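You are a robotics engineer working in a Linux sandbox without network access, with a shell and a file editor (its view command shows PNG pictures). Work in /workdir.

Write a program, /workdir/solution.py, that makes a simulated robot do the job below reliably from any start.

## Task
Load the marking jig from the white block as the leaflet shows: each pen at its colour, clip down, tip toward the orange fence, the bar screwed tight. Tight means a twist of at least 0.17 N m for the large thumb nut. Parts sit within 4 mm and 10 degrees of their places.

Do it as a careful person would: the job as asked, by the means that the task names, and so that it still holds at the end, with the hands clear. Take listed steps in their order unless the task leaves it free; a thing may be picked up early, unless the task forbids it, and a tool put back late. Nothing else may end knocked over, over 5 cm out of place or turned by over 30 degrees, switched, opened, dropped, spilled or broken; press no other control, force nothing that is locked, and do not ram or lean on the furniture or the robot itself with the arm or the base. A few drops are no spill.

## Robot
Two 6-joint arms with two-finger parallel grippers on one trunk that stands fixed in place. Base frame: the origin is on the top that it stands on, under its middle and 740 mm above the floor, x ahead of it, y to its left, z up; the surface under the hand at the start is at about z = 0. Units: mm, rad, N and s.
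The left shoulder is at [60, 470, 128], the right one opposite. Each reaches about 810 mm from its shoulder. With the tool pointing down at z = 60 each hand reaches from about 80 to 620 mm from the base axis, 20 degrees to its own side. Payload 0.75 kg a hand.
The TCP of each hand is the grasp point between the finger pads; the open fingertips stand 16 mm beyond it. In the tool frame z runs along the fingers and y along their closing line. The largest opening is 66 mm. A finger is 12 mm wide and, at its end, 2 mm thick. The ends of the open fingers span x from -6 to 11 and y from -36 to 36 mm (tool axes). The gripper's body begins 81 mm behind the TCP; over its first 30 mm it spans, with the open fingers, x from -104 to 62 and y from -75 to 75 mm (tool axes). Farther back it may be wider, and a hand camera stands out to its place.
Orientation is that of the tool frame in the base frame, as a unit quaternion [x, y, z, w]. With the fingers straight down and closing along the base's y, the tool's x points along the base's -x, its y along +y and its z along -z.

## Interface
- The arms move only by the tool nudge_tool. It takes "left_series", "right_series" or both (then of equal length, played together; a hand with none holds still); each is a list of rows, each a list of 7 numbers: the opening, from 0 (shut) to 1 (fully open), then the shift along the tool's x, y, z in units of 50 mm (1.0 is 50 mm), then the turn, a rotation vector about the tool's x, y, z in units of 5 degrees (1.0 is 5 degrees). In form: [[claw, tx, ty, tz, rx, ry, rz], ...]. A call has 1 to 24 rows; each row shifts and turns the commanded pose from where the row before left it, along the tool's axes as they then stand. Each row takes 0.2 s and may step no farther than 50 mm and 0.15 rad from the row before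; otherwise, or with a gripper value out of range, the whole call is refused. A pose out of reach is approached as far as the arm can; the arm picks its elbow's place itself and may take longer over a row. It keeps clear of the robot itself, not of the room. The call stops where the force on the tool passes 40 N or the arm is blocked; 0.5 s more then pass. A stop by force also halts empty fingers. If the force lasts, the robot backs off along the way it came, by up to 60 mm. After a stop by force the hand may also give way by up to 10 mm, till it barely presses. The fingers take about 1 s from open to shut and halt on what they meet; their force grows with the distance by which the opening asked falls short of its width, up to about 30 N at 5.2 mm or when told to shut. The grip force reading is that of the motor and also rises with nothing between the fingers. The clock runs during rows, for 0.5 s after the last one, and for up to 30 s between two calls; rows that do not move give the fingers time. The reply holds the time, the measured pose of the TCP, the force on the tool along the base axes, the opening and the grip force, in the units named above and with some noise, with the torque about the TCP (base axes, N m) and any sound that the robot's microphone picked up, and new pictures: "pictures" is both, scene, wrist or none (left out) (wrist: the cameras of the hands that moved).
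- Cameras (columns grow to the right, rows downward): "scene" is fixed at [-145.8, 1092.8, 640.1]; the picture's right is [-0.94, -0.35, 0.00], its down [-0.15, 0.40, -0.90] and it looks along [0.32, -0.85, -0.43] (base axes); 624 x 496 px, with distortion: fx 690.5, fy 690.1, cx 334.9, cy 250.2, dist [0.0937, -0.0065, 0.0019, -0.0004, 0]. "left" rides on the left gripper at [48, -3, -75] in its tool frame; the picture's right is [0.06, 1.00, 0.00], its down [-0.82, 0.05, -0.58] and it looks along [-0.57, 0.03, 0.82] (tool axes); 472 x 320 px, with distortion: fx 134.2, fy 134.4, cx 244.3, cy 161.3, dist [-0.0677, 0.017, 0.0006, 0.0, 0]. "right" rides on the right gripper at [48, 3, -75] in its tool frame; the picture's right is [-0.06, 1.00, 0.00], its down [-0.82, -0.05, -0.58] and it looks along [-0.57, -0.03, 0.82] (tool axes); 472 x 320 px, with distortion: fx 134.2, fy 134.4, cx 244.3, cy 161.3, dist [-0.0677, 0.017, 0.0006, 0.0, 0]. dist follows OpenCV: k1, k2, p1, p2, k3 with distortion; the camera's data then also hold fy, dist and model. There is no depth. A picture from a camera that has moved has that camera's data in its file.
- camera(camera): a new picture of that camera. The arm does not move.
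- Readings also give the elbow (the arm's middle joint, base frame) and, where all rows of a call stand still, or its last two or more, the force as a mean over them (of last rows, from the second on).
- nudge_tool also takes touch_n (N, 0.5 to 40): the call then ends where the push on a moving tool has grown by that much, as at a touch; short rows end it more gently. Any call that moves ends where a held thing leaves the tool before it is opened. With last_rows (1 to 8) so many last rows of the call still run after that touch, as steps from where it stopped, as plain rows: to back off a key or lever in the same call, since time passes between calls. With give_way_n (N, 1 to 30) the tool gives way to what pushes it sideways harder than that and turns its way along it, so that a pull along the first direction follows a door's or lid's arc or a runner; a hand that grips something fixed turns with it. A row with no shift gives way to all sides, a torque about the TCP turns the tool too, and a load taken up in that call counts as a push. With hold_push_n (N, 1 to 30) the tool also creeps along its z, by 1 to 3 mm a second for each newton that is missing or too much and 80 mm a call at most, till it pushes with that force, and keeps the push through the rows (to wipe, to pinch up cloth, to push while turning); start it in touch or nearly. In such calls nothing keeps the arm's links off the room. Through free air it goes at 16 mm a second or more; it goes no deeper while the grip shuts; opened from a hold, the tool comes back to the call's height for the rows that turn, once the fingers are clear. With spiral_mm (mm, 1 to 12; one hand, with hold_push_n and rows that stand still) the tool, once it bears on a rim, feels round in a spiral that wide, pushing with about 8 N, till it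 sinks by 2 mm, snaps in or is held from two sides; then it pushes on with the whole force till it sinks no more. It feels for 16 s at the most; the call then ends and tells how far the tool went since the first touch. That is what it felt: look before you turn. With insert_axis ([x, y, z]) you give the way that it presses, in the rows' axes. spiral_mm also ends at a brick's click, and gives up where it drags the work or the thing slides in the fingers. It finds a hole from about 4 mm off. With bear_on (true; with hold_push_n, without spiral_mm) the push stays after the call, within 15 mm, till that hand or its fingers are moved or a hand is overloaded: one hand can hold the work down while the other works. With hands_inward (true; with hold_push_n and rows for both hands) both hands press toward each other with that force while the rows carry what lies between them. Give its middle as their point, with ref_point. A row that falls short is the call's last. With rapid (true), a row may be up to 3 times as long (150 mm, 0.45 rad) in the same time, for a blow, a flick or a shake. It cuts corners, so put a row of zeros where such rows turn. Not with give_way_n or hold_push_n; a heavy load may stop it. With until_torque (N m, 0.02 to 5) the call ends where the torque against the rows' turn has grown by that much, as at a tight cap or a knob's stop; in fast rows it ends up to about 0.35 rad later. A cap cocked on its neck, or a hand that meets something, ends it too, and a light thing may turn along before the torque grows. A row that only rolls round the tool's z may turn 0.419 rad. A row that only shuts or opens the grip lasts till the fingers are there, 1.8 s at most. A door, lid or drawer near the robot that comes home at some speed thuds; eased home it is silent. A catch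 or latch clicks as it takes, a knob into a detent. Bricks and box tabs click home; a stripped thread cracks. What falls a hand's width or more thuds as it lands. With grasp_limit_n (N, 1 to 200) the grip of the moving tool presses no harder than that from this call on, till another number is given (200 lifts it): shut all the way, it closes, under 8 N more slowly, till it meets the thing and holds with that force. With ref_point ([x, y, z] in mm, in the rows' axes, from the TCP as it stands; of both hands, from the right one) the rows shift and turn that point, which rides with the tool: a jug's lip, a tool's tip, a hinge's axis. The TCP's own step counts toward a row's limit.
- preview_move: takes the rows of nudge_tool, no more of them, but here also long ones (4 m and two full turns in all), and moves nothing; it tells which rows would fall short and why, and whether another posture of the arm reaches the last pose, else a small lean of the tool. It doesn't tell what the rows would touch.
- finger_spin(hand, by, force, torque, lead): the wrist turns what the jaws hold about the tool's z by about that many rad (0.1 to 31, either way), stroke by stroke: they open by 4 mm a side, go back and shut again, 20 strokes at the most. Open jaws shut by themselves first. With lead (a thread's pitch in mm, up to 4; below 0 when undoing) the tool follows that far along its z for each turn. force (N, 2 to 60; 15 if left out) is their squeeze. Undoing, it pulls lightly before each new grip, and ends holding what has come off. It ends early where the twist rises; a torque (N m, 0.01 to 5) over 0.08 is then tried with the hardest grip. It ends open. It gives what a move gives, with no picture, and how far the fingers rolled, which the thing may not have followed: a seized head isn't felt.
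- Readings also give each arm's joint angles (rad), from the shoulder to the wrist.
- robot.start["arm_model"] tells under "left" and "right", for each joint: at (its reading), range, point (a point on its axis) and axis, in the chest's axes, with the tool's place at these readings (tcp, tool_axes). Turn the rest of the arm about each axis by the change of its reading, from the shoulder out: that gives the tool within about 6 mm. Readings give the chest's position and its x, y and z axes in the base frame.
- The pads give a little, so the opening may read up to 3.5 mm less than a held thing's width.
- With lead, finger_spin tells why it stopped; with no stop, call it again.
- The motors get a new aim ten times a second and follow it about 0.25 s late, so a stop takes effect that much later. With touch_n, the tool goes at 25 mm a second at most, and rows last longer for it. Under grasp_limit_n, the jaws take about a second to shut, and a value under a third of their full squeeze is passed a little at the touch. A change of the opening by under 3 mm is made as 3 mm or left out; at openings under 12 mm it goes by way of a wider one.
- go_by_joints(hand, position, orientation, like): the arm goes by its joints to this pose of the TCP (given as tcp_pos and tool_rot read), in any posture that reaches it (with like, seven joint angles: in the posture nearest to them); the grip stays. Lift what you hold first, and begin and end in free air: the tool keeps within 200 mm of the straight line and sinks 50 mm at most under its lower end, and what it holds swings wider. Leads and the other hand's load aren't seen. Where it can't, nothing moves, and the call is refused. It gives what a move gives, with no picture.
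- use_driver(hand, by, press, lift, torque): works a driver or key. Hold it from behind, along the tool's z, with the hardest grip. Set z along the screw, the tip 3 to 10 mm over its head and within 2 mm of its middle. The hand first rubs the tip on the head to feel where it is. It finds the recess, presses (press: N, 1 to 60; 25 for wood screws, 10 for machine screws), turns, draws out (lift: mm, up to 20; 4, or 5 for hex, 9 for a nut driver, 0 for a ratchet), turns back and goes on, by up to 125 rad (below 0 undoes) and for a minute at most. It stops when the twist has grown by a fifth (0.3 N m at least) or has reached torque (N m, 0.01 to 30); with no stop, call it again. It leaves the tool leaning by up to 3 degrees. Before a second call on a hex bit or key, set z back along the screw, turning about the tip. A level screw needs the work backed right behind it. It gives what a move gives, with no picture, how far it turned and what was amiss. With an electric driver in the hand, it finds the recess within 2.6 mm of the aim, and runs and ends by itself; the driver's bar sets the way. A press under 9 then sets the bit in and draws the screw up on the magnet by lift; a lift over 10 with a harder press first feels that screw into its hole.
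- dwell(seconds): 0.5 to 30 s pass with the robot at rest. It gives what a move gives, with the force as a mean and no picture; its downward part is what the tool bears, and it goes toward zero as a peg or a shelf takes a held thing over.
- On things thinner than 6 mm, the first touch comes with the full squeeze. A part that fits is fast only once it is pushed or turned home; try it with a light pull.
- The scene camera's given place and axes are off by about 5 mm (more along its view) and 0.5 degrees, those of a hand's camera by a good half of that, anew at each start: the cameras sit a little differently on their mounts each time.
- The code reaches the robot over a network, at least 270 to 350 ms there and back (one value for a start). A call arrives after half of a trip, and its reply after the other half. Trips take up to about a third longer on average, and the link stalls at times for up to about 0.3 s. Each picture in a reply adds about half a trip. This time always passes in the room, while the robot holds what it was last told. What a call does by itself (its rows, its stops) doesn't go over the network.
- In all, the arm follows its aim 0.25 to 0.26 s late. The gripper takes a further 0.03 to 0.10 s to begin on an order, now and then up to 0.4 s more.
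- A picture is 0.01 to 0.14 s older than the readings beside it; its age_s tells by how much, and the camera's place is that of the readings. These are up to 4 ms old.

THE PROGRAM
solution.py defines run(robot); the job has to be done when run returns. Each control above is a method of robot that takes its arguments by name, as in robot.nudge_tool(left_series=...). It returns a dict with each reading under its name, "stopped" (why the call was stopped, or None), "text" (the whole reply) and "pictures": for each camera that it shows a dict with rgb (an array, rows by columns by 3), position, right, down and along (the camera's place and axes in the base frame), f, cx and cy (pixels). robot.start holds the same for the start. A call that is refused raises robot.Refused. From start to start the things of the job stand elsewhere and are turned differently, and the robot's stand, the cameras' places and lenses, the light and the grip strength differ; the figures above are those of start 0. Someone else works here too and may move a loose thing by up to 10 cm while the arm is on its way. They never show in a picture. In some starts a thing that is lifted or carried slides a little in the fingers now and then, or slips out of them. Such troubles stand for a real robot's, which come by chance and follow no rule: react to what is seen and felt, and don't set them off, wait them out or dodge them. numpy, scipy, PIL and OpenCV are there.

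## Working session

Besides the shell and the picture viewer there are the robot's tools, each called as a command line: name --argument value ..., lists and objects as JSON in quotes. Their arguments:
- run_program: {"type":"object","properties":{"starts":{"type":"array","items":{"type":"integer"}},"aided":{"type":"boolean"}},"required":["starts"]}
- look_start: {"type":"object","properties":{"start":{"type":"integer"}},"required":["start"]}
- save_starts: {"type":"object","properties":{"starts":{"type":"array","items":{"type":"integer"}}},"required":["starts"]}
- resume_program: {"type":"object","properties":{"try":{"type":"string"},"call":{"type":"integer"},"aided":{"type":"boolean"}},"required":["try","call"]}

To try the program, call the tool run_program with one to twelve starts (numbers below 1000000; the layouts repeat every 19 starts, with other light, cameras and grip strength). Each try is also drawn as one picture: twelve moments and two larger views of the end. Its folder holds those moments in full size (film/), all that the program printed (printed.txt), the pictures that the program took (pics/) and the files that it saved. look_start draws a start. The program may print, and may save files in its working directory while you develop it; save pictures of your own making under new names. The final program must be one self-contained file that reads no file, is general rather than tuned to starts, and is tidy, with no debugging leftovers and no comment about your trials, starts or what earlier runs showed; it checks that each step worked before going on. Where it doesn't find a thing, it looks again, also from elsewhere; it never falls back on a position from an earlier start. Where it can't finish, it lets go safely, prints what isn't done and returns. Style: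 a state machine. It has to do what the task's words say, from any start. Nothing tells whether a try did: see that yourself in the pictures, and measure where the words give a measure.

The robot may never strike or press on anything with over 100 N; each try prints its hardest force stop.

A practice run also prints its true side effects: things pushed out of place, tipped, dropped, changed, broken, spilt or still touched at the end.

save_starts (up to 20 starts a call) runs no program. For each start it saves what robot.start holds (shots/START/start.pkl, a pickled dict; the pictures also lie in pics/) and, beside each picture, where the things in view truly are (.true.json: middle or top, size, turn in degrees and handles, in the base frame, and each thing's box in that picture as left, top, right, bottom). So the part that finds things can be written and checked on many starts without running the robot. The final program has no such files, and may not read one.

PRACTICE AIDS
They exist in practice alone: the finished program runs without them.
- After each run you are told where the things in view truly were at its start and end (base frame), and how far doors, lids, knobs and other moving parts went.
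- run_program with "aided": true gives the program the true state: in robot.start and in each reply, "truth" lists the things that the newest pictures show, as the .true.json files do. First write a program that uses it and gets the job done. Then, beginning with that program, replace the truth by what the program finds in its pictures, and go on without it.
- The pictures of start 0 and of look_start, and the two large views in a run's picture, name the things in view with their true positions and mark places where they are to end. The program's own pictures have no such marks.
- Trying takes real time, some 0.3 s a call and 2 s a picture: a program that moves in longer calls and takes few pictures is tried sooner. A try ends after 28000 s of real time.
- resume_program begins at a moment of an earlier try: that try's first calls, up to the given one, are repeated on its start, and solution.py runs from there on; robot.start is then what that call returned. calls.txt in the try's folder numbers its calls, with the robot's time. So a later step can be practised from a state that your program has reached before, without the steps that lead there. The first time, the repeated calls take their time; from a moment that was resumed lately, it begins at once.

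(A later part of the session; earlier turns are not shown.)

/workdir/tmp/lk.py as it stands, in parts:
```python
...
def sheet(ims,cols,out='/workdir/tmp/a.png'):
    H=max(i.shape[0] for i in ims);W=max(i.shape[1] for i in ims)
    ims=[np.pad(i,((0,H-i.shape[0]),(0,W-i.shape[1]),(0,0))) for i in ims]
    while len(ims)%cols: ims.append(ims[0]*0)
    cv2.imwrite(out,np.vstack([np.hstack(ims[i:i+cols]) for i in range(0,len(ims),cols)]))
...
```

run_program --starts '[136,137,138,139,140,141,142,143,144,145,146,147]'

```text
start 136: the program ran to its end; ended at 1267 s after 599 calls; force stops 0; side effects: none; picture: runs/039_start136/film.png
truly, at the start (base frame, mm): thick pen middle [301.0, 231.0, 76.0], turned 8.0 degrees; thick pen middle [259.0, 280.0, 76.0], turned -14.0 degrees; thick pen middle [385.0, 230.0, 76.0], turned 20.0 degrees; thick pen middle [385.0, 279.0, 76.0], turned 0.0 degrees; thick pen middle [259.0, 231.0, 76.0], turned -6.0 degrees; thick pen middle [301.0, 279.0, 76.0], turned 12.0 degrees; thick pen middle [427.0, 232.0, 76.0], turned -18.0 degrees; thick pen middle [343.0, 231.0, 76.0], turned 5.0 degrees; thick pen middle [427.0, 278.0, 76.0], turned 16.0 degrees; thick pen middle [343.0, 279.0, 76.0], turned -9.0 degrees; clamp bar middle [460.0, 0.0, 22.0], turned -90.0 degrees; large thumb nut middle [310.0, -217.0, 16.0], turned -152.0 degrees; large thumb nut middle [111.0, -116.0, 8.0], turned 168.0 degrees; pen grip middle [405.0, -445.0, 33.0], turned -70.0 degrees; ink refill middle [404.0, -386.0, 52.0], turned -90.0 degrees; pen grip middle [355.0, -445.0, 33.0], turned -90.0 degrees
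truly, at the end (base frame, mm): thick pen middle [312.0, 117.0, 27.0], turned -90.0 degrees; thick pen middle [312.0, 65.0, 27.0], turned -90.0 degrees; thick pen middle [313.0, 91.0, 27.0], turned 90.0 degrees; thick pen middle [312.0, 13.0, 27.0], turned 90.0 degrees; thick pen middle [313.0, 39.0, 27.0], turned 90.0 degrees; thick pen middle [314.0, -39.0, 27.0], turned 90.0 degrees; thick pen middle [313.0, -13.0, 27.0], turned 90.0 degrees; thick pen middle [312.0, -65.0, 27.0], turned -90.0 degrees; thick pen middle [314.0, -117.0, 27.0], turned -90.0 degrees; thick pen middle [313.0, -91.0, 27.0], turned 90.0 degrees; clamp bar middle [348.0, 1.0, 41.0], turned -90.0 degrees; large thumb nut middle [347.0, -147.0, 55.0], turned -174.0 degrees; large thumb nut middle [347.0, 147.0, 55.0], turned -41.0 degrees; ink refill middle [254.0, -386.0, 52.0], turned -90.0 degrees; ink refill middle [304.0, -386.0, 52.0], turned -90.0 degrees; ink refill middle [354.0, -386.0, 52.0], turned -90.0 degrees
The jig is loaded.

start 137: the program ran to its end; ended at 1167 s after 569 calls; force stops 0; side effects: none; picture: runs/039_start137/film.png
truly, at the start (base frame, mm): thick pen middle [301.0, 331.0, 76.0], turned 8.0 degrees; thick pen middle [259.0, 380.0, 76.0], turned -14.0 degrees; thick pen middle [385.0, 330.0, 76.0], turned 20.0 degrees; thick pen middle [385.0, 379.0, 76.0], turned 0.0 degrees; thick pen middle [259.0, 331.0, 76.0], turned -6.0 degrees; thick pen middle [301.0, 379.0, 76.0], turned 12.0 degrees; thick pen middle [427.0, 332.0, 76.0], turned -18.0 degrees; thick pen middle [343.0, 331.0, 76.0], turned 5.0 degrees; thick pen middle [427.0, 378.0, 76.0], turned 16.0 degrees; thick pen middle [343.0, 379.0, 76.0], turned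 -9.0 degrees; clamp bar middle [453.0, -39.0, 20.0], turned -89.0 degrees; large thumb nut middle [208.0, -156.0, 8.0], turned 30.0 degrees; large thumb nut middle [239.0, -207.0, 8.0], turned 109.0 degrees; pen grip middle [405.0, -345.0, 33.0], turned -70.0 degrees; pen grip middle [355.0, -345.0, 33.0], turned -90.0 degrees; pen grip middle [305.0, -345.0, 33.0], turned -60.0 degrees
truly, at the end (base frame, mm): thick pen middle [314.0, 217.0, 27.0], turned 90.0 degrees; thick pen middle [313.0, 165.0, 27.0], turned 90.0 degrees; thick pen middle [314.0, 191.0, 27.0], turned 90.0 degrees; thick pen middle [314.0, 113.0, 27.0], turned 90.0 degrees; thick pen middle [313.0, 139.0, 27.0], turned 90.0 degrees; thick pen middle [312.0, 61.0, 27.0], turned 90.0 degrees; thick pen middle [313.0, 87.0, 27.0], turned 90.0 degrees; thick pen middle [311.0, 35.0, 27.0], turned -90.0 degrees; thick pen middle [313.0, -17.0, 27.0], turned -90.0 degrees; thick pen middle [313.0, 9.0, 27.0], turned -90.0 degrees; clamp bar middle [347.0, 100.0, 41.0], turned -90.0 degrees; large thumb nut middle [347.0, 247.0, 55.0], turned -170.0 degrees; large thumb nut middle [347.0, -47.0, 55.0], turned 118.0 degrees; ink refill middle [254.0, -286.0, 52.0], turned -90.0 degrees; ink refill middle [304.0, -286.0, 52.0], turned -90.0 degrees; ink refill middle [354.0, -286.0, 52.0], turned -90.0 degrees
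The jig is loaded.

start 138: the program ran to its end; ended at 1195 s after 560 calls; force stops 0; side effects: none; picture: runs/039_start138/film.png
truly, at the start (base frame, mm): thick pen middle [251.0, 281.0, 76.0], turned 8.0 degrees; thick pen middle [209.0, 330.0, 76.0], turned -14.0 degrees; thick pen middle [335.0, 280.0, 76.0], turned 20.0 degrees; thick pen middle [335.0, 329.0, 76.0], turned 0.0 degrees; thick pen middle [209.0, 281.0, 76.0], turned -6.0 degrees; thick pen middle [251.0, 329.0, 76.0], turned 12.0 degrees; thick pen middle [377.0, 282.0, 76.0], turned -18.0 degrees; thick pen middle [293.0, 281.0, 76.0], turned 5.0 degrees; thick pen middle [377.0, 328.0, 76.0], turned 16.0 degrees; thick pen middle [293.0, 329.0, 76.0], turned -9.0 degrees; clamp bar middle [375.0, 67.0, 20.0], turned -81.0 degrees; large thumb nut middle [402.0, -142.0, 8.0], turned -86.0 degrees; large thumb nut middle [107.0, 81.0, 8.0], turned -75.0 degrees; pen grip middle [355.0, -395.0, 33.0], turned -70.0 degrees; ink refill middle [354.0, -336.0, 52.0], turned -90.0 degrees; pen grip middle [305.0, -395.0, 33.0], turned -90.0 degrees
truly, at the end (base frame, mm): thick pen middle [264.0, 167.0, 27.0], turned 90.0 degrees; thick pen middle [263.0, 115.0, 27.0], turned 90.0 degrees; thick pen middle [263.0, 141.0, 27.0], turned -90.0 degrees; thick pen middle [261.0, 63.0, 27.0], turned 90.0 degrees; thick pen middle [263.0, 89.0, 27.0], turned 90.0 degrees; thick pen middle [261.0, 11.0, 27.0], turned 90.0 degrees; thick pen middle [264.0, 37.0, 27.0], turned -90.0 degrees; thick pen middle [263.0, -15.0, 27.0], turned -90.0 degrees; thick pen middle [262.0, -67.0, 27.0], turned -90.0 degrees; thick pen middle [264.0, -41.0, 27.0], turned -90.0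 degrees; clamp bar middle [296.0, 49.0, 41.0], turned -90.0 degrees; large thumb nut middle [297.0, -97.0, 55.0], turned -105.0 degrees; large thumb nut middle [297.0, 197.0, 55.0], turned -98.0 degrees; ink refill middle [204.0, -336.0, 52.0], turned -90.0 degrees; ink refill middle [254.0, -336.0, 52.0], turned -90.0 degrees; ink refill middle [304.0, -336.0, 52.0], turned -90.0 degrees
The jig is loaded.

start 139: the program ran to its end; ended at 1338 s after 651 calls; force stops 0; side effects: none; picture: runs/039_start139/film.png
truly, at the start (base frame, mm): thick pen middle [301.0, 231.0, 76.0], turned 8.0 degrees; thick pen middle [259.0, 280.0, 76.0], turned -14.0 degrees; thick pen middle [385.0, 230.0, 76.0], turned 20.0 degrees; thick pen middle [385.0, 279.0, 76.0], turned 0.0 degrees; thick pen middle [259.0, 231.0, 76.0], turned -6.0 degrees; thick pen middle [301.0, 279.0, 76.0], turned 12.0 degrees; thick pen middle [427.0, 232.0, 76.0], turned -18.0 degrees; thick pen middle [343.0, 231.0, 76.0], turned 5.0 degrees; thick pen middle [427.0, 278.0, 76.0], turned 16.0 degrees; thick pen middle [343.0, 279.0, 76.0], turned -9.0 degrees; clamp bar middle [467.0, -4.0, 22.0], turned -89.0 degrees; large thumb nut middle [152.0, -278.0, 8.0], turned 91.0 degrees; large thumb nut middle [241.0, -184.0, 8.0], turned -145.0 degrees; leaflet middle [609.0, 71.0, 133.0], turned -85.0 degrees; ink refill middle [304.0, -386.0, 52.0], turned -90.0 degrees; ink refill middle [254.0, -386.0, 52.0], turned -90.0 degrees
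truly, at the end (base frame, mm): thick pen middle [314.0, 117.0, 27.0], turned 90.0 degrees; thick pen middle [313.0, 65.0, 27.0], turned 90.0 degrees; thick pen middle [313.0, 91.0, 27.0], turned -90.0 degrees; thick pen middle [313.0, 13.0, 27.0], turned -90.0 degrees; thick pen middle [313.0, 39.0, 27.0], turned 90.0 degrees; thick pen middle [312.0, -39.0, 27.0], turned -90.0 degrees; thick pen middle [314.0, -13.0, 27.0], turned -90.0 degrees; thick pen middle [311.0, -65.0, 27.0], turned -90.0 degrees; thick pen middle [314.0, -117.0, 27.0], turned -90.0 degrees; thick pen middle [314.0, -91.0, 27.0], turned -90.0 degrees; clamp bar middle [347.0, 0.0, 41.0], turned -90.0 degrees; large thumb nut middle [347.0, 147.0, 55.0], turned -145.0 degrees; large thumb nut middle [347.0, -147.0, 55.0], turned -105.0 degrees; ink refill middle [254.0, -386.0, 52.0], turned -90.0 degrees; ink refill middle [304.0, -386.0, 52.0], turned -90.0 degrees; ink refill middle [354.0, -386.0, 52.0], turned -90.0 degrees
lift_nut: the nut is no longer there
lift_nut: the right hand fell short of its aim
lift_nut: stopped in row 6 (right hand): the held thing left the tool; the commanded pose is now the measured one
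the nut has slipped out of the right hand
The jig is loaded.

start 140: the program ran to its end; ended at 1222 s after 566 calls; force stops 0; side effects: none; picture: runs/039_start140/film.png
truly, at the start (base frame, mm): thick pen middle [301.0, 231.0, 76.0], turned 8.0 degrees; thick pen middle [259.0, 280.0, 76.0], turned -14.0 degrees; thick pen middle [385.0, 230.0, 76.0], turned 20.0 degrees; thick pen middle [385.0, 279.0, 76.0], turned 0.0 degrees; thick pen middle [259.0, 231.0, 76.0], turned -6.0 degrees; thick pen middle [301.0, 279.0, 76.0], turned 12.0 degrees; thick pen middle [427.0, 232.0, 76.0], turned -18.0 degrees; thick pen middle [343.0, 231.0, 76.0], turned 5.0 degrees; thick pen middle [427.0, 278.0, 76.0], turned 16.0 degrees; thick pen middle [343.0, 279.0, 76.0], turned -9.0 degrees; clamp bar middle [448.0, -37.0, 22.0], turned -84.0 degrees; large thumb nut middle [167.0, -69.0, 8.0], turned -143.0 degrees; large thumb nut middle [201.0, -178.0, 8.0], turned -126.0 degrees; leaflet middle [598.0, 55.0, 133.0], turned -92.0 degrees; ink refill middle [304.0, -386.0, 52.0], turned -90.0 degrees; ink refill middle [254.0, -386.0, 52.0], turned -90.0 degrees
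truly, at the end (base frame, mm): thick pen middle [312.0, 117.0, 27.0], turned 90.0 degrees; thick pen middle [313.0, 65.0, 27.0], turned 90.0 degrees; thick pen middle [314.0, 91.0, 27.0], turned -90.0 degrees; thick pen middle [312.0, 13.0, 27.0], turned -90.0 degrees; thick pen middle [312.0, 39.0, 27.0], turned 90.0 degrees; thick pen middle [312.0, -39.0, 27.0], turned -90.0 degrees; thick pen middle [313.0, -13.0, 27.0], turned -90.0 degrees; thick pen middle [311.0, -65.0, 27.0], turned -90.0 degrees; thick pen middle [311.0, -117.0, 27.0], turned -90.0 degrees; thick pen middle [311.0, -91.0, 27.0], turned -90.0 degrees; clamp bar middle [348.0, 1.0, 41.0], turned -90.0 degrees; large thumb nut middle [347.0, 147.0, 55.0], turned -162.0 degrees; large thumb nut middle [347.0, -147.0, 55.0], turned -153.0 degrees; ink refill middle [254.0, -386.0, 52.0], turned -90.0 degrees; ink refill middle [304.0, -386.0, 52.0], turned -90.0 degrees; ink refill middle [354.0, -386.0, 52.0], turned -90.0 degrees
The jig is loaded.

start 141: the program ran to its end; ended at 1231 s after 585 calls; force stops 0; side effects: none; picture: runs/039_start141/film.png
truly, at the start (base frame, mm): thick pen middle [251.0, 231.0, 76.0], turned 8.0 degrees; thick pen middle [209.0, 280.0, 76.0], turned -14.0 degrees; thick pen middle [335.0, 230.0, 76.0], turned 20.0 degrees; thick pen middle [335.0, 279.0, 76.0], turned 0.0 degrees; thick pen middle [209.0, 231.0, 76.0], turned -6.0 degrees; thick pen middle [251.0, 279.0, 76.0], turned 12.0 degrees; thick pen middle [377.0, 232.0, 76.0], turned -18.0 degrees; thick pen middle [293.0, 231.0, 76.0], turned 5.0 degrees; thick pen middle [377.0, 278.0, 76.0], turned 16.0 degrees; thick pen middle [293.0, 279.0, 76.0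], turned -9.0 degrees; clamp bar middle [378.0, 17.0, 15.0], turned 95.0 degrees; large thumb nut middle [355.0, -283.0, 8.0], turned -174.0 degrees; large thumb nut middle [184.0, -273.0, 8.0], turned -99.0 degrees; pen grip middle [355.0, -445.0, 33.0], turned -70.0 degrees; ink refill middle [354.0, -386.0, 52.0], turned -90.0 degrees; pen grip middle [305.0, -445.0, 33.0], turned -90.0 degrees
truly, at the end (base frame, mm): thick pen middle [261.0, 117.0, 27.0], turned 90.0 degrees; thick pen middle [263.0, 65.0, 27.0], turned -90.0 degrees; thick pen middle [263.0, 91.0, 27.0], turned 90.0 degrees; thick pen middle [263.0, 13.0, 27.0], turned -90.0 degrees; thick pen middle [262.0, 39.0, 27.0], turned 90.0 degrees; thick pen middle [262.0, -39.0, 27.0], turned 90.0 degrees; thick pen middle [263.0, -13.0, 27.0], turned -90.0 degrees; thick pen middle [262.0, -65.0, 27.0], turned -90.0 degrees; thick pen middle [263.0, -117.0, 27.0], turned 90.0 degrees; thick pen middle [262.0, -91.0, 27.0], turned 90.0 degrees; clamp bar middle [296.0, 0.0, 41.0], turned 90.0 degrees; large thumb nut middle [297.0, -147.0, 55.0], turned 165.0 degrees; large thumb nut middle [297.0, 147.0, 55.0], turned 163.0 degrees; ink refill middle [204.0, -386.0, 52.0], turned -90.0 degrees; ink refill middle [254.0, -386.0, 52.0], turned -90.0 degrees; ink refill middle [304.0, -386.0, 52.0], turned -90.0 degrees
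The jig is loaded.

start 142: the program ran to its end; ended at 1311 s after 631 calls; force stops 0; side effects: none; picture: runs/039_start142/film.png
truly, at the start (base frame, mm): thick pen middle [301.0, 231.0, 76.0], turned 8.0 degrees; thick pen middle [259.0, 280.0, 76.0], turned -14.0 degrees; thick pen middle [385.0, 230.0, 76.0], turned 20.0 degrees; thick pen middle [385.0, 279.0, 76.0], turned 0.0 degrees; thick pen middle [259.0, 231.0, 76.0], turned -6.0 degrees; thick pen middle [301.0, 279.0, 76.0], turned 12.0 degrees; thick pen middle [427.0, 232.0, 76.0], turned -18.0 degrees; thick pen middle [343.0, 231.0, 76.0], turned 5.0 degrees; thick pen middle [427.0, 278.0, 76.0], turned 16.0 degrees; thick pen middle [343.0, 279.0, 76.0], turned -9.0 degrees; clamp bar middle [460.0, 0.0, 22.0], turned -90.0 degrees; large thumb nut middle [120.0, -136.0, 8.0], turned 171.0 degrees; large thumb nut middle [135.0, -292.0, 8.0], turned -152.0 degrees; leaflet middle [588.0, -17.0, 133.0], turned -91.0 degrees; ink refill middle [354.0, -386.0, 52.0], turned -90.0 degrees; ink refill middle [304.0, -386.0, 52.0], turned -90.0 degrees
truly, at the end (base frame, mm): thick pen middle [314.0, 117.0, 27.0], turned -90.0 degrees; thick pen middle [313.0, 65.0, 27.0], turned 90.0 degrees; thick pen middle [313.0, 91.0, 27.0], turned -90.0 degrees; thick pen middle [314.0, 13.0, 27.0], turned -90.0 degrees; thick pen middle [313.0, 39.0, 27.0], turned 90.0 degrees; thick pen middle [313.0, -39.0, 27.0], turned -90.0 degrees; thick pen middle [314.0, -13.0, 27.0], turned -90.0 degrees; thick pen middle [312.0, -65.0, 27.0], turned -90.0 degrees; thick pen middle [313.0, -117.0, 27.0], turned 90.0 degrees; thick pen middle [314.0, -91.0, 27.0], turned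 -90.0 degrees; clamp bar middle [347.0, 1.0, 41.0], turned -90.0 degrees; large thumb nut middle [347.0, -147.0, 55.0], turned 143.0 degrees; large thumb nut middle [347.0, 147.0, 55.0], turned 7.0 degrees; ink refill middle [254.0, -386.0, 52.0], turned -90.0 degrees; ink refill middle [304.0, -386.0, 52.0], turned -90.0 degrees; ink refill middle [354.0, -386.0, 52.0], turned -90.0 degrees
lift_nut: the nut is not where it was seen
lift_nut: the nut is not where it was seen
lift_nut: no grip for the nut at [ 567. -303.   13.]
lift_nut: the nut is not where it was seen
lift_nut: the nut is not where it was seen
lift_nut: the nut is no longer there
The jig is loaded.

start 143: the program ran to its end; ended at 1448 s after 680 calls; force stops 0; side effects: none; picture: runs/039_start143/film.png
truly, at the start (base frame, mm): thick pen middle [301.0, 281.0, 76.0], turned 8.0 degrees; thick pen middle [259.0, 330.0, 76.0], turned -14.0 degrees; thick pen middle [385.0, 280.0, 76.0], turned 20.0 degrees; thick pen middle [385.0, 329.0, 76.0], turned 0.0 degrees; thick pen middle [259.0, 281.0, 76.0], turned -6.0 degrees; thick pen middle [301.0, 329.0, 76.0], turned 12.0 degrees; thick pen middle [427.0, 282.0, 76.0], turned -18.0 degrees; thick pen middle [343.0, 281.0, 76.0], turned 5.0 degrees; thick pen middle [427.0, 328.0, 76.0], turned 16.0 degrees; thick pen middle [343.0, 329.0, 76.0], turned -9.0 degrees; clamp bar middle [495.0, -64.0, 6.0], turned 90.0 degrees; large thumb nut middle [107.0, 93.0, 8.0], turned -113.0 degrees; large thumb nut middle [420.0, 100.0, 8.0], turned -38.0 degrees; pen grip middle [405.0, -395.0, 33.0], turned -70.0 degrees; pen grip middle [355.0, -395.0, 33.0], turned -90.0 degrees; ink refill middle [404.0, -336.0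, 52.0], turned -90.0 degrees
truly, at the end (base frame, mm): thick pen middle [313.0, 167.0, 27.0], turned -90.0 degrees; thick pen middle [312.0, 115.0, 27.0], turned 90.0 degrees; thick pen middle [313.0, 141.0, 27.0], turned -90.0 degrees; thick pen middle [312.0, 63.0, 27.0], turned 90.0 degrees; thick pen middle [311.0, 89.0, 27.0], turned 90.0 degrees; thick pen middle [311.0, 11.0, 27.0], turned 90.0 degrees; thick pen middle [313.0, 37.0, 27.0], turned -90.0 degrees; thick pen middle [312.0, -15.0, 27.0], turned 90.0 degrees; thick pen middle [312.0, -67.0, 27.0], turned -90.0 degrees; thick pen middle [312.0, -41.0, 27.0], turned 90.0 degrees; clamp bar middle [348.0, 50.0, 41.0], turned 90.0 degrees; large thumb nut middle [347.0, -97.0, 55.0], turned -138.0 degrees; large thumb nut middle [347.0, 197.0, 55.0], turned -60.0 degrees; ink refill middle [254.0, -336.0, 52.0], turned -90.0 degrees; ink refill middle [304.0, -336.0, 52.0], turned -90.0 degrees; ink refill middle [354.0, -336.0, 52.0], turned -90.0 degrees
drag_bar: the bar had to be dragged clear
lift_bar: the right fingers shut to 0.0 mm instead of 19.5
drag_bar: the bar had to be dragged clear
drag_bar: the bar had to be dragged clear
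put_bar_aside: stopped in row 8 (right hand): the held thing left the tool; the commanded pose is now the measured one
the bar has slipped out of the right hand
The jig is loaded.

start 144: the program ran to its end; ended at 1145 s after 552 calls; force stops 0; side effects: none; picture: runs/039_start144/film.png
truly, at the start (base frame, mm): thick pen middle [301.0, 231.0, 76.0], turned 8.0 degrees; thick pen middle [259.0, 280.0, 76.0], turned -14.0 degrees; thick pen middle [385.0, 230.0, 76.0], turned 20.0 degrees; thick pen middle [385.0, 279.0, 76.0], turned 0.0 degrees; thick pen middle [259.0, 231.0, 76.0], turned -6.0 degrees; thick pen middle [301.0, 279.0, 76.0], turned 12.0 degrees; thick pen middle [427.0, 232.0, 76.0], turned -18.0 degrees; thick pen middle [343.0, 231.0, 76.0], turned 5.0 degrees; thick pen middle [427.0, 278.0, 76.0], turned 16.0 degrees; thick pen middle [343.0, 279.0, 76.0], turned -9.0 degrees; clamp bar middle [460.0, 0.0, 22.0], turned -90.0 degrees; large thumb nut middle [166.0, 106.0, 8.0], turned 107.0 degrees; large thumb nut middle [411.0, -169.0, 8.0], turned -38.0 degrees; pen grip middle [405.0, -445.0, 33.0], turned -70.0 degrees; ink refill middle [404.0, -386.0, 52.0], turned -90.0 degrees; pen grip middle [355.0, -445.0, 33.0], turned -90.0 degrees
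truly, at the end (base frame, mm): thick pen middle [313.0, 117.0, 27.0], turned 90.0 degrees; thick pen middle [313.0, 65.0, 27.0], turned 90.0 degrees; thick pen middle [313.0, 91.0, 27.0], turned -90.0 degrees; thick pen middle [311.0, 13.0, 27.0], turned 90.0 degrees; thick pen middle [313.0, 39.0, 27.0], turned 90.0 degrees; thick pen middle [311.0, -39.0, 27.0], turned 90.0 degrees; thick pen middle [312.0, -13.0, 27.0], turned -90.0 degrees; thick pen middle [311.0, -65.0, 27.0], turned -90.0 degrees; thick pen middle [314.0, -117.0, 27.0], turned 90.0 degrees; thick pen middle [313.0, -91.0, 27.0], turned 90.0 degrees; clamp bar middle [347.0, 0.0, 41.0], turned -90.0 degrees; large thumb nut middle [347.0, 147.0, 55.0], turned 85.0 degrees; large thumb nut middle [347.0, -147.0, 55.0], turned -61.0 degrees; ink refill middle [254.0, -386.0, 52.0], turned -90.0 degrees; ink refill middle [304.0, -386.0, 52.0], turned -90.0 degrees; ink refill middle [354.0, -386.0, 52.0], turned -90.0 degrees
The jig is loaded.

start 145: the program ran to its end; ended at 1699 s after 787 calls; force stops 1, the hardest at 40 N; side effects: none; picture: runs/039_start145/film.png
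truly, at the start (base frame, mm): thick pen middle [251.0, 231.0, 76.0], turned 8.0 degrees; thick pen middle [209.0, 280.0, 76.0], turned -14.0 degrees; thick pen middle [335.0, 230.0, 76.0], turned 20.0 degrees; thick pen middle [335.0, 279.0, 76.0], turned 0.0 degrees; thick pen middle [209.0, 231.0, 76.0], turned -6.0 degrees; thick pen middle [251.0, 279.0, 76.0], turned 12.0 degrees; thick pen middle [377.0, 232.0, 76.0], turned -18.0 degrees; thick pen middle [293.0, 231.0, 76.0], turned 5.0 degrees; thick pen middle [377.0, 278.0, 76.0], turned 16.0 degrees; thick pen middle [293.0, 279.0, 76.0], turned -9.0 degrees; clamp bar middle [429.0, -112.0, 22.0], turned -91.0 degrees; large thumb nut middle [15.0, -86.0, 8.0], turned -17.0 degrees; large thumb nut middle [104.0, 39.0, 8.0], turned -96.0 degrees; pen grip middle [355.0, -445.0, 33.0], turned -70.0 degrees; ink refill middle [354.0, -386.0, 52.0], turned -90.0 degrees; pen grip middle [305.0, -445.0, 33.0], turned -90.0 degrees
truly, at the end (base frame, mm): thick pen middle [263.0, 117.0, 27.0], turned -90.0 degrees; thick pen middle [263.0, 65.0, 27.0], turned 90.0 degrees; thick pen middle [263.0, 91.0, 27.0], turned 90.0 degrees; thick pen middle [263.0, 13.0, 27.0], turned -90.0 degrees; thick pen middle [262.0, 39.0, 27.0], turned -90.0 degrees; thick pen middle [263.0, -39.0, 27.0], turned -90.0 degrees; thick pen middle [263.0, -13.0, 27.0], turned -90.0 degrees; thick pen middle [262.0, -65.0, 27.0], turned 90.0 degrees; thick pen middle [262.0, -117.0, 27.0], turned 90.0 degrees; thick pen middle [264.0, -91.0, 27.0], turned -90.0 degrees; clamp bar middle [297.0, 0.0, 41.0], turned -90.0 degrees; large thumb nut middle [297.0, 147.0, 55.0], turned 84.0 degrees; large thumb nut middle [297.0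, -147.0, 55.0], turned 140.0 degrees; ink refill middle [204.0, -386.0, 52.0], turned -90.0 degrees; ink refill middle [254.0, -386.0, 52.0], turned -90.0 degrees; ink refill middle [304.0, -386.0, 52.0], turned -90.0 degrees
set_nut: stopped in row 7 (right hand): the held thing left the tool; the commanded pose is now the measured one
the nut has slipped out of the right hand
lift_nut: stopped in row 8 (right hand): the force on the tool passed its limit at 40 N (the readings are from after the stop); the commanded pose is now the measured one
lift_nut: the nut is not where it was seen
set_nut: stopped in row 1 (left hand): the held thing left the tool; the commanded pose is now the measured one
the nut has slipped out of the left hand
lift_nut: the nut stands on its head
The jig is loaded.

start 146: the program ran to its end; ended at 1201 s after 576 calls; force stops 0; side effects: none; picture: runs/039_start146/film.png
truly, at the start (base frame, mm): thick pen middle [301.0, 231.0, 76.0], turned 8.0 degrees; thick pen middle [259.0, 280.0, 76.0], turned -14.0 degrees; thick pen middle [385.0, 230.0, 76.0], turned 20.0 degrees; thick pen middle [385.0, 279.0, 76.0], turned 0.0 degrees; thick pen middle [259.0, 231.0, 76.0], turned -6.0 degrees; thick pen middle [301.0, 279.0, 76.0], turned 12.0 degrees; thick pen middle [427.0, 232.0, 76.0], turned -18.0 degrees; thick pen middle [343.0, 231.0, 76.0], turned 5.0 degrees; thick pen middle [427.0, 279.0, 76.0], turned 16.0 degrees; thick pen middle [343.0, 280.0, 76.0], turned -9.0 degrees; clamp bar middle [460.0, 0.0, 22.0], turned -90.0 degrees; large thumb nut middle [449.0, -262.0, 8.0], turned 58.0 degrees; large thumb nut middle [91.0, -237.0, 8.0], turned 84.0 degrees; leaflet middle [606.0, -22.0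, 133.0], turned -88.0 degrees; ink refill middle [304.0, -386.0, 52.0], turned -90.0 degrees; ink refill middle [254.0, -386.0, 52.0], turned -90.0 degrees
truly, at the end (base frame, mm): thick pen middle [313.0, 117.0, 27.0], turned 90.0 degrees; thick pen middle [312.0, 65.0, 27.0], turned 90.0 degrees; thick pen middle [313.0, 91.0, 27.0], turned -90.0 degrees; thick pen middle [314.0, 13.0, 27.0], turned -90.0 degrees; thick pen middle [313.0, 39.0, 27.0], turned -90.0 degrees; thick pen middle [312.0, -39.0, 27.0], turned -90.0 degrees; thick pen middle [313.0, -13.0, 27.0], turned 90.0 degrees; thick pen middle [312.0, -65.0, 27.0], turned -90.0 degrees; thick pen middle [314.0, -117.0, 27.0], turned 90.0 degrees; thick pen middle [313.0, -91.0, 27.0], turned -90.0 degrees; clamp bar middle [346.0, 0.0, 41.0], turned -90.0 degrees; large thumb nut middle [347.0, -147.0, 55.0], turned 36.0 degrees; large thumb nut middle [347.0, 147.0, 55.0], turned -91.0 degrees; ink refill middle [254.0, -386.0, 52.0], turned -90.0 degrees; ink refill middle [304.0, -386.0, 52.0], turned -90.0 degrees; ink refill middle [354.0, -386.0, 52.0], turned -90.0 degrees
The jig is loaded.

start 147: the program ran to its end; ended at 1365 s after 677 calls; force stops 0; side effects: none; picture: runs/039_start147/film.png
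truly, at the start (base frame, mm): thick pen middle [301.0, 231.0, 76.0], turned 8.0 degrees; thick pen middle [259.0, 280.0, 76.0], turned -14.0 degrees; thick pen middle [385.0, 230.0, 76.0], turned 20.0 degrees; thick pen middle [385.0, 279.0, 76.0], turned 0.0 degrees; thick pen middle [259.0, 231.0, 76.0], turned -6.0 degrees; thick pen middle [301.0, 279.0, 76.0], turned 12.0 degrees; thick pen middle [427.0, 232.0, 76.0], turned -18.0 degrees; thick pen middle [343.0, 231.0, 76.0], turned 5.0 degrees; thick pen middle [427.0, 278.0, 76.0], turned 16.0 degrees; thick pen middle [343.0, 279.0, 76.0], turned -9.0 degrees; clamp bar middle [460.0, 0.0, 22.0], turned -90.0 degrees; large thumb nut middle [178.0, -192.0, 8.0], turned -41.0 degrees; large thumb nut middle [247.0, -297.0, 8.0], turned -171.0 degrees; leaflet middle [609.0, 6.0, 133.0], turned -86.0 degrees; ink refill middle [354.0, -386.0, 52.0], turned -90.0 degrees; ink refill middle [304.0, -386.0, 52.0], turned -90.0 degrees
truly, at the end (base frame, mm): thick pen middle [313.0, 117.0, 27.0], turned 90.0 degrees; thick pen middle [314.0, 65.0, 27.0], turned 90.0 degrees; thick pen middle [313.0, 91.0, 27.0], turned 90.0 degrees; thick pen middle [312.0, 13.0, 27.0], turned -90.0 degrees; thick pen middle [313.0, 39.0, 27.0], turned -90.0 degrees; thick pen middle [312.0, -39.0, 27.0], turned -90.0 degrees; thick pen middle [313.0, -13.0, 27.0], turned -90.0 degrees; thick pen middle [312.0, -65.0, 27.0], turned 90.0 degrees; thick pen middle [312.0, -117.0, 27.0], turned -90.0 degrees; thick pen middle [312.0, -91.0, 27.0], turned 90.0 degrees; clamp bar middle [347.0, -1.0, 41.0], turned -90.0 degrees; large thumb nut middle [347.0, -147.0, 55.0], turned -66.0 degrees; large thumb nut middle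 [347.0, 147.0, 55.0], turned 20.0 degrees; ink refill middle [254.0, -386.0, 52.0], turned -90.0 degrees; ink refill middle [304.0, -386.0, 52.0], turned -90.0 degrees; ink refill middle [354.0, -386.0, 52.0], turned -90.0 degrees
lift_nut: the nut is no longer there
The jig is loaded.
```

```bash
cd /workdir && ls runs/039_start142 && ls runs/039_start142/pics | head -24 | tr '\n' ' ' && sed -n 1,40p runs/039_start142/calls.txt | cut -c1-150 | grep -n camera; cat runs/039_start142/pics/$(ls runs/039_start142/pics | grep json | sed -n 8p)
```

```text
calls.txt
film
film.png
pics
printed.txt
solution.py
000_left.json 000_left.png 000_right.json 000_right.png 000_scene.json 000_scene.png 006_right.json 006_right.png 007_left.json 007_left.png 014_left.json 014_left.png 018_left.json 018_left.png 022_left.json 022_left.png 025_left.json 025_left.png 032_right.json 032_right.png 036_right.json 036_right.png 043_left.json 043_left.png 5:5 8.0 s camera
6:6 11.2 s camera
11:11 21.1 s camera
14:14 25.0 s camera
17:17 31.4 s camera
20:20 34.9 s camera
25:25 46.1 s camera
28:28 51.9 s camera
33:33 60.1 s camera
36:36 64.5 s camera
39:39 70.4 s camera
{"position": [338.3, 367.1, 195.6], "right": [-0.999, 0.0294, 0.0309], "down": [0.0227, 0.9796, -0.1995], "along": [-0.0362, -0.1986, -0.9794], "f": 134.2, "cx": 244.3, "cy": 161.3, "fy": 134.4, "dist": [-0.0677, 0.017, 0.0006, 0.0, 0], "model": "radial", "age_s": 0.049}
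```

```bash
cd /workdir && cat > tmp/pic.py <<'EOF'
import sys,glob,cv2,numpy as np
sys.path.insert(0,'/workdir/tmp')
from lk import sheet
d,k,cols=sys.argv[1],float(sys.argv[2]),int(sys.argv[3])
ims=[]
for n in sys.argv[4:]:
    f=glob.glob(f'/workdir/runs/{d}/pics/{int(n):03d}_*.png')[0]
    im=cv2.resize(cv2.imread(f),None,fx=k,fy=k,interpolation=cv2.INTER_CUBIC); cv2.putText(im,f.split('/')[-1][:-4],(4,14),0,0.5,(0,200,255),1); ims.append(im)
sheet(ims,cols)
EOF
python3 tmp/pic.py 039_start142 1.5 2 32 36 43 46 2>&1 | tail -1; ls runs/039_start142/pics | grep png | sed -n 9,16p
```

```text
025_left.png
032_right.png
036_right.png
043_left.png
046_left.png
050_left.png
063_left.png
065_left.png
```

View /workdir/tmp/a.png

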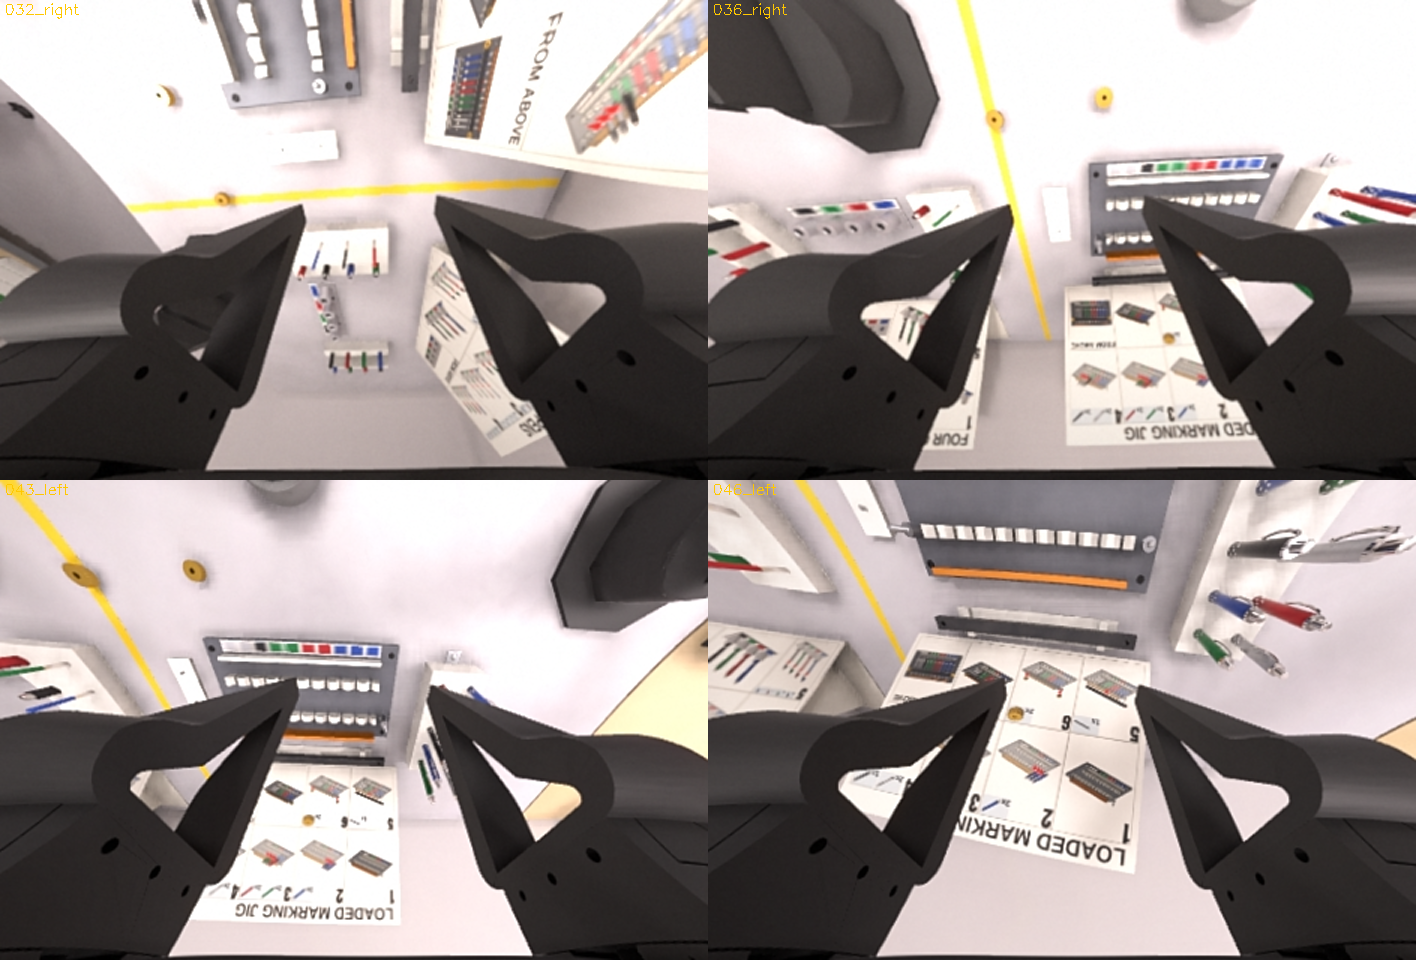

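```bash
cd /workdir && cat runs/039_start145/printed.txt | cut -c1-120; awk '$2>780 && $2<1250' runs/039_start145/calls.txt | tr '\n' ';' | sed 's/ s nudge_tool/n/g; s/ s camera/C/g; s/ s go_by_joints/g/g; s/ s dwell/ DWELL/g' | cut -c1-2500; echo; ls runs/039_start145/pics | grep png | tail -75 | sed 's/_left.png/l/; s/_right.png/r/' | tr '\n' ' '
```

```text
set_nut: stopped in row 7 (right hand): the held thing left the tool; the commanded pose is now the measured one
the nut has slipped out of the right hand
lift_nut: stopped in row 8 (right hand): the force on the tool passed its limit at 40 N (the readings are from after the
lift_nut: the nut is not where it was seen
set_nut: stopped in row 1 (left hand): the held thing left the tool; the commanded pose is now the measured one
the nut has slipped out of the left hand
lift_nut: the nut stands on its head
The jig is loaded.
364 782.7n;365 783.1C;366 785.6g;367 789.7n;368 790.1C;369 792.0g;370 796.4n;371 796.8C;372 800.5n;373 801.8n;374 803.5n;375 806.8n;376 809.3n;377 809.7C;378 812.2n;379 813.3g;380 816.4n;381 816.8C;382 818.7C;383 821.2n;384 822.5n;385 823.9n;386 825.1n;387 826.4n;388 827.8n;389 829.8n;390 835.5n;391 838.8n;392 840.9n;393 842.4n;394 844.7n;395 845.0C;396 847.1g;397 850.2n;398 851.3g;399 857.1n;400 862.8n;401 864.9n;402 865.3C;403 867.3g;404 873.1n;405 878.8n;406 880.1n;407 880.5C;408 883.5n;409 885.6n;410 887.2n;411 887.6C;412 890.3n;413 892.4n;414 896.0n;415 896.4C;416 899.7n;417 901.2n;418 903.3n;419 904.4g;420 907.6n;421 908.1C;422 910.4g;423 912.6n;424 913.0C;425 916.3n;426 918.4n;427 920.1n;428 920.5C;429 923.4n;430 926.2n;431 927.3g;432 929.7 DWELL;433 931.2n;434 932.2g;435 935.4n;436 936.6n;437 937.7g;438 941.3n;439 941.7C;440 944.4g;441 946.3n;442 946.7C;443 949.8n;444 951.9n;445 953.8n;446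 954.1C;447 957.1n;448 959.0n;449 965.8n;450 966.2C;451 969.3n;452 970.9n;453 973.0n;454 974.0g;455 979.0n;456 979.4C;457 982.1g;458 985.6n;459 986.7g;460 990.8n;461 991.2C;462 994.4n;463 996.5n;464 998.2n;465 998.6C;466 1001.6n;467 1004.6n;468 1005.0C;469 1008.0n;470 1008.4C;471 1010.3n;472 1011.6n;473 1012.9n;474 1014.2n;475 1016.3n;476 1016.6C;477 1019.3n;478 1020.7n;479 1024.4n;480 1024.8C;481 1026.5n;482 1027.8n;483 1029.0n;484 1030.6n;485 1034.3n;486 1035.7n;487 1039.5n;488 1040.8n;489 1041.9n;490 1043.4n;491 1047.0n;492 1048.5n;493 1052.2n;494 1053.5n;495 1054.6n;496 1056.1n;497 1061.4n;498 1063.3n;499 1067.0n;500 1068.0n;501 1069.5n;502 1073.2n;503 1074.7n;504 1078.5n;505 1078.9C;506 1080.7n;507 1081.7n;508 1083.4n;509 1087.3n;510 1088.7n;511 1092.5n;512 1093.6n;513 1095.1n;514 1102.8n;515 1108.2n;516 1109.7n;517 1113.6n;518 1114.9n;519 1115.9n;520 1117.4n;521 1126.1n;522 1127.6n;523 1129.1n;524 1129.5C;525 1131.1n;526 1132.6n;527 1140.5n;528 1142.0n;529 1144.3n;530 1145.4g;531 1149.4n;532 1149.7C;533 1151.2g;534 1154.3n;535 1154.7C;536 1156.2g;537 1158.7n;538 1159.8g;539 1162.8n;540 1163.2C;541 1164.8g;542 1169.0n;543 1169.3C;544 1171.3g;545 1175.4n;546 1176.5g;547 1179.8n;548 1180.2C;549 1182.2g;550 1183.9n;551 1184.4C;552 1186.8g;553 1188.7n;554 1189.1C;555 1192.5n;556 1193.8n;557 1195.9n;558 1202.0n;559 1202.4C;560 1205.2n;561 1206.3g;562 1208.7 DWELL;563 1210.8n;564 1216.0n;565 1216.4C;566 1219.8n;567 1221.7n;568 1223.9n;569 1225.0g;570 1228.4n;571 1229.0C;572 1232.5 DWELL;573 1233.9n;574 1235.0g;575 1238.5n;576 1239.9n;577 1241.0g;578 1243.9n;579 124

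403l 406l 409l 416r 419r 422r 428r 433r 434l 447r 455r 460r 464r 468r 475r 478r 482r 493l 496l 501l 505l 511l 516r 520r 524r 526r 532r 536r 562r 582r 590r 593r 598l 601l 607r 610r 613r 618r 624r 630r 639r 642r 647l 650l 655r 660l 665l 677r 680r 685l 688l 693r 698l 703l 712r 716r 720r 724r 731r 736l 742l 747l 756r 759r 764r 769r 777r 782l 786l 789l 791l 795l 799l 823l 845l 
```

```bash
cd /workdir && python3 tmp/pic.py 039_start145 1.0 3 590 593 607 610 613 618 624 630 639 642 655 677
```

```text
(no output)
```

View /workdir/tmp/a.png

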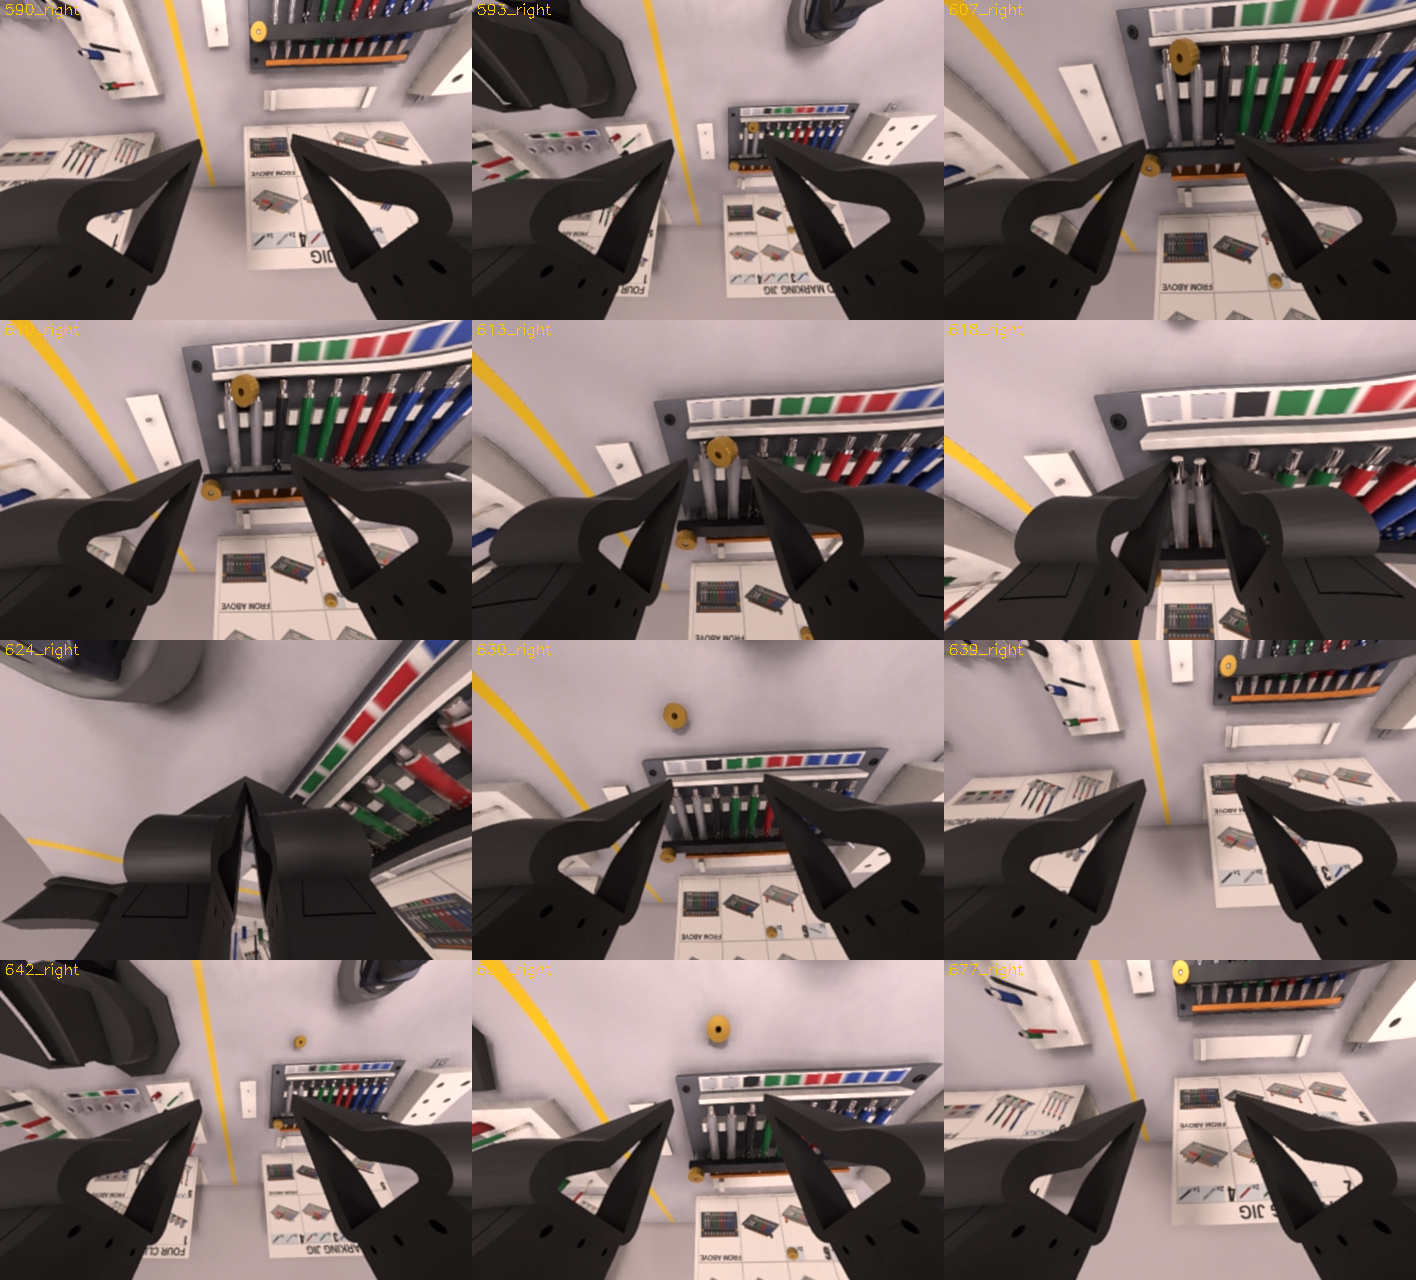

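```bash
cd /workdir && md5sum solution.py old/final_039.py && wc -l src/*.py solution.py && ls runs | tail -30
```

```text
a4f69f47e77e9b44eddd201df263d69f  solution.py
a4f69f47e77e9b44eddd201df263d69f  old/final_039.py
   373 src/a_geometry.py
   219 src/b_station.py
   478 src/c_arm.py
   420 src/d_sight.py
    70 src/dev.py
   222 src/e_grips.py
   800 src/f_job.py
    47 src/x0.py
    65 src/x1.py
    29 src/x10.py
    42 src/x11.py
    37 src/x12.py
    15 src/x13.py
    15 src/x14.py
    59 src/x2.py
    43 src/x3.py
    43 src/x4.py
    12 src/x5.py
     7 src/x6.py
    38 src/x7.py
    22 src/x8.py
    36 src/x9.py
  2484 solution.py
  5576 total
037_start118
037_start119
037_start120
037_start121
037_start122
037_start123
038_start124
038_start125
038_start126
038_start127
038_start128
038_start129
038_start130
038_start131
038_start132
038_start133
038_start134
038_start135
039_start136
039_start137
039_start138
039_start139
039_start140
039_start141
039_start142
039_start143
039_start144
039_start145
039_start146
039_start147
```

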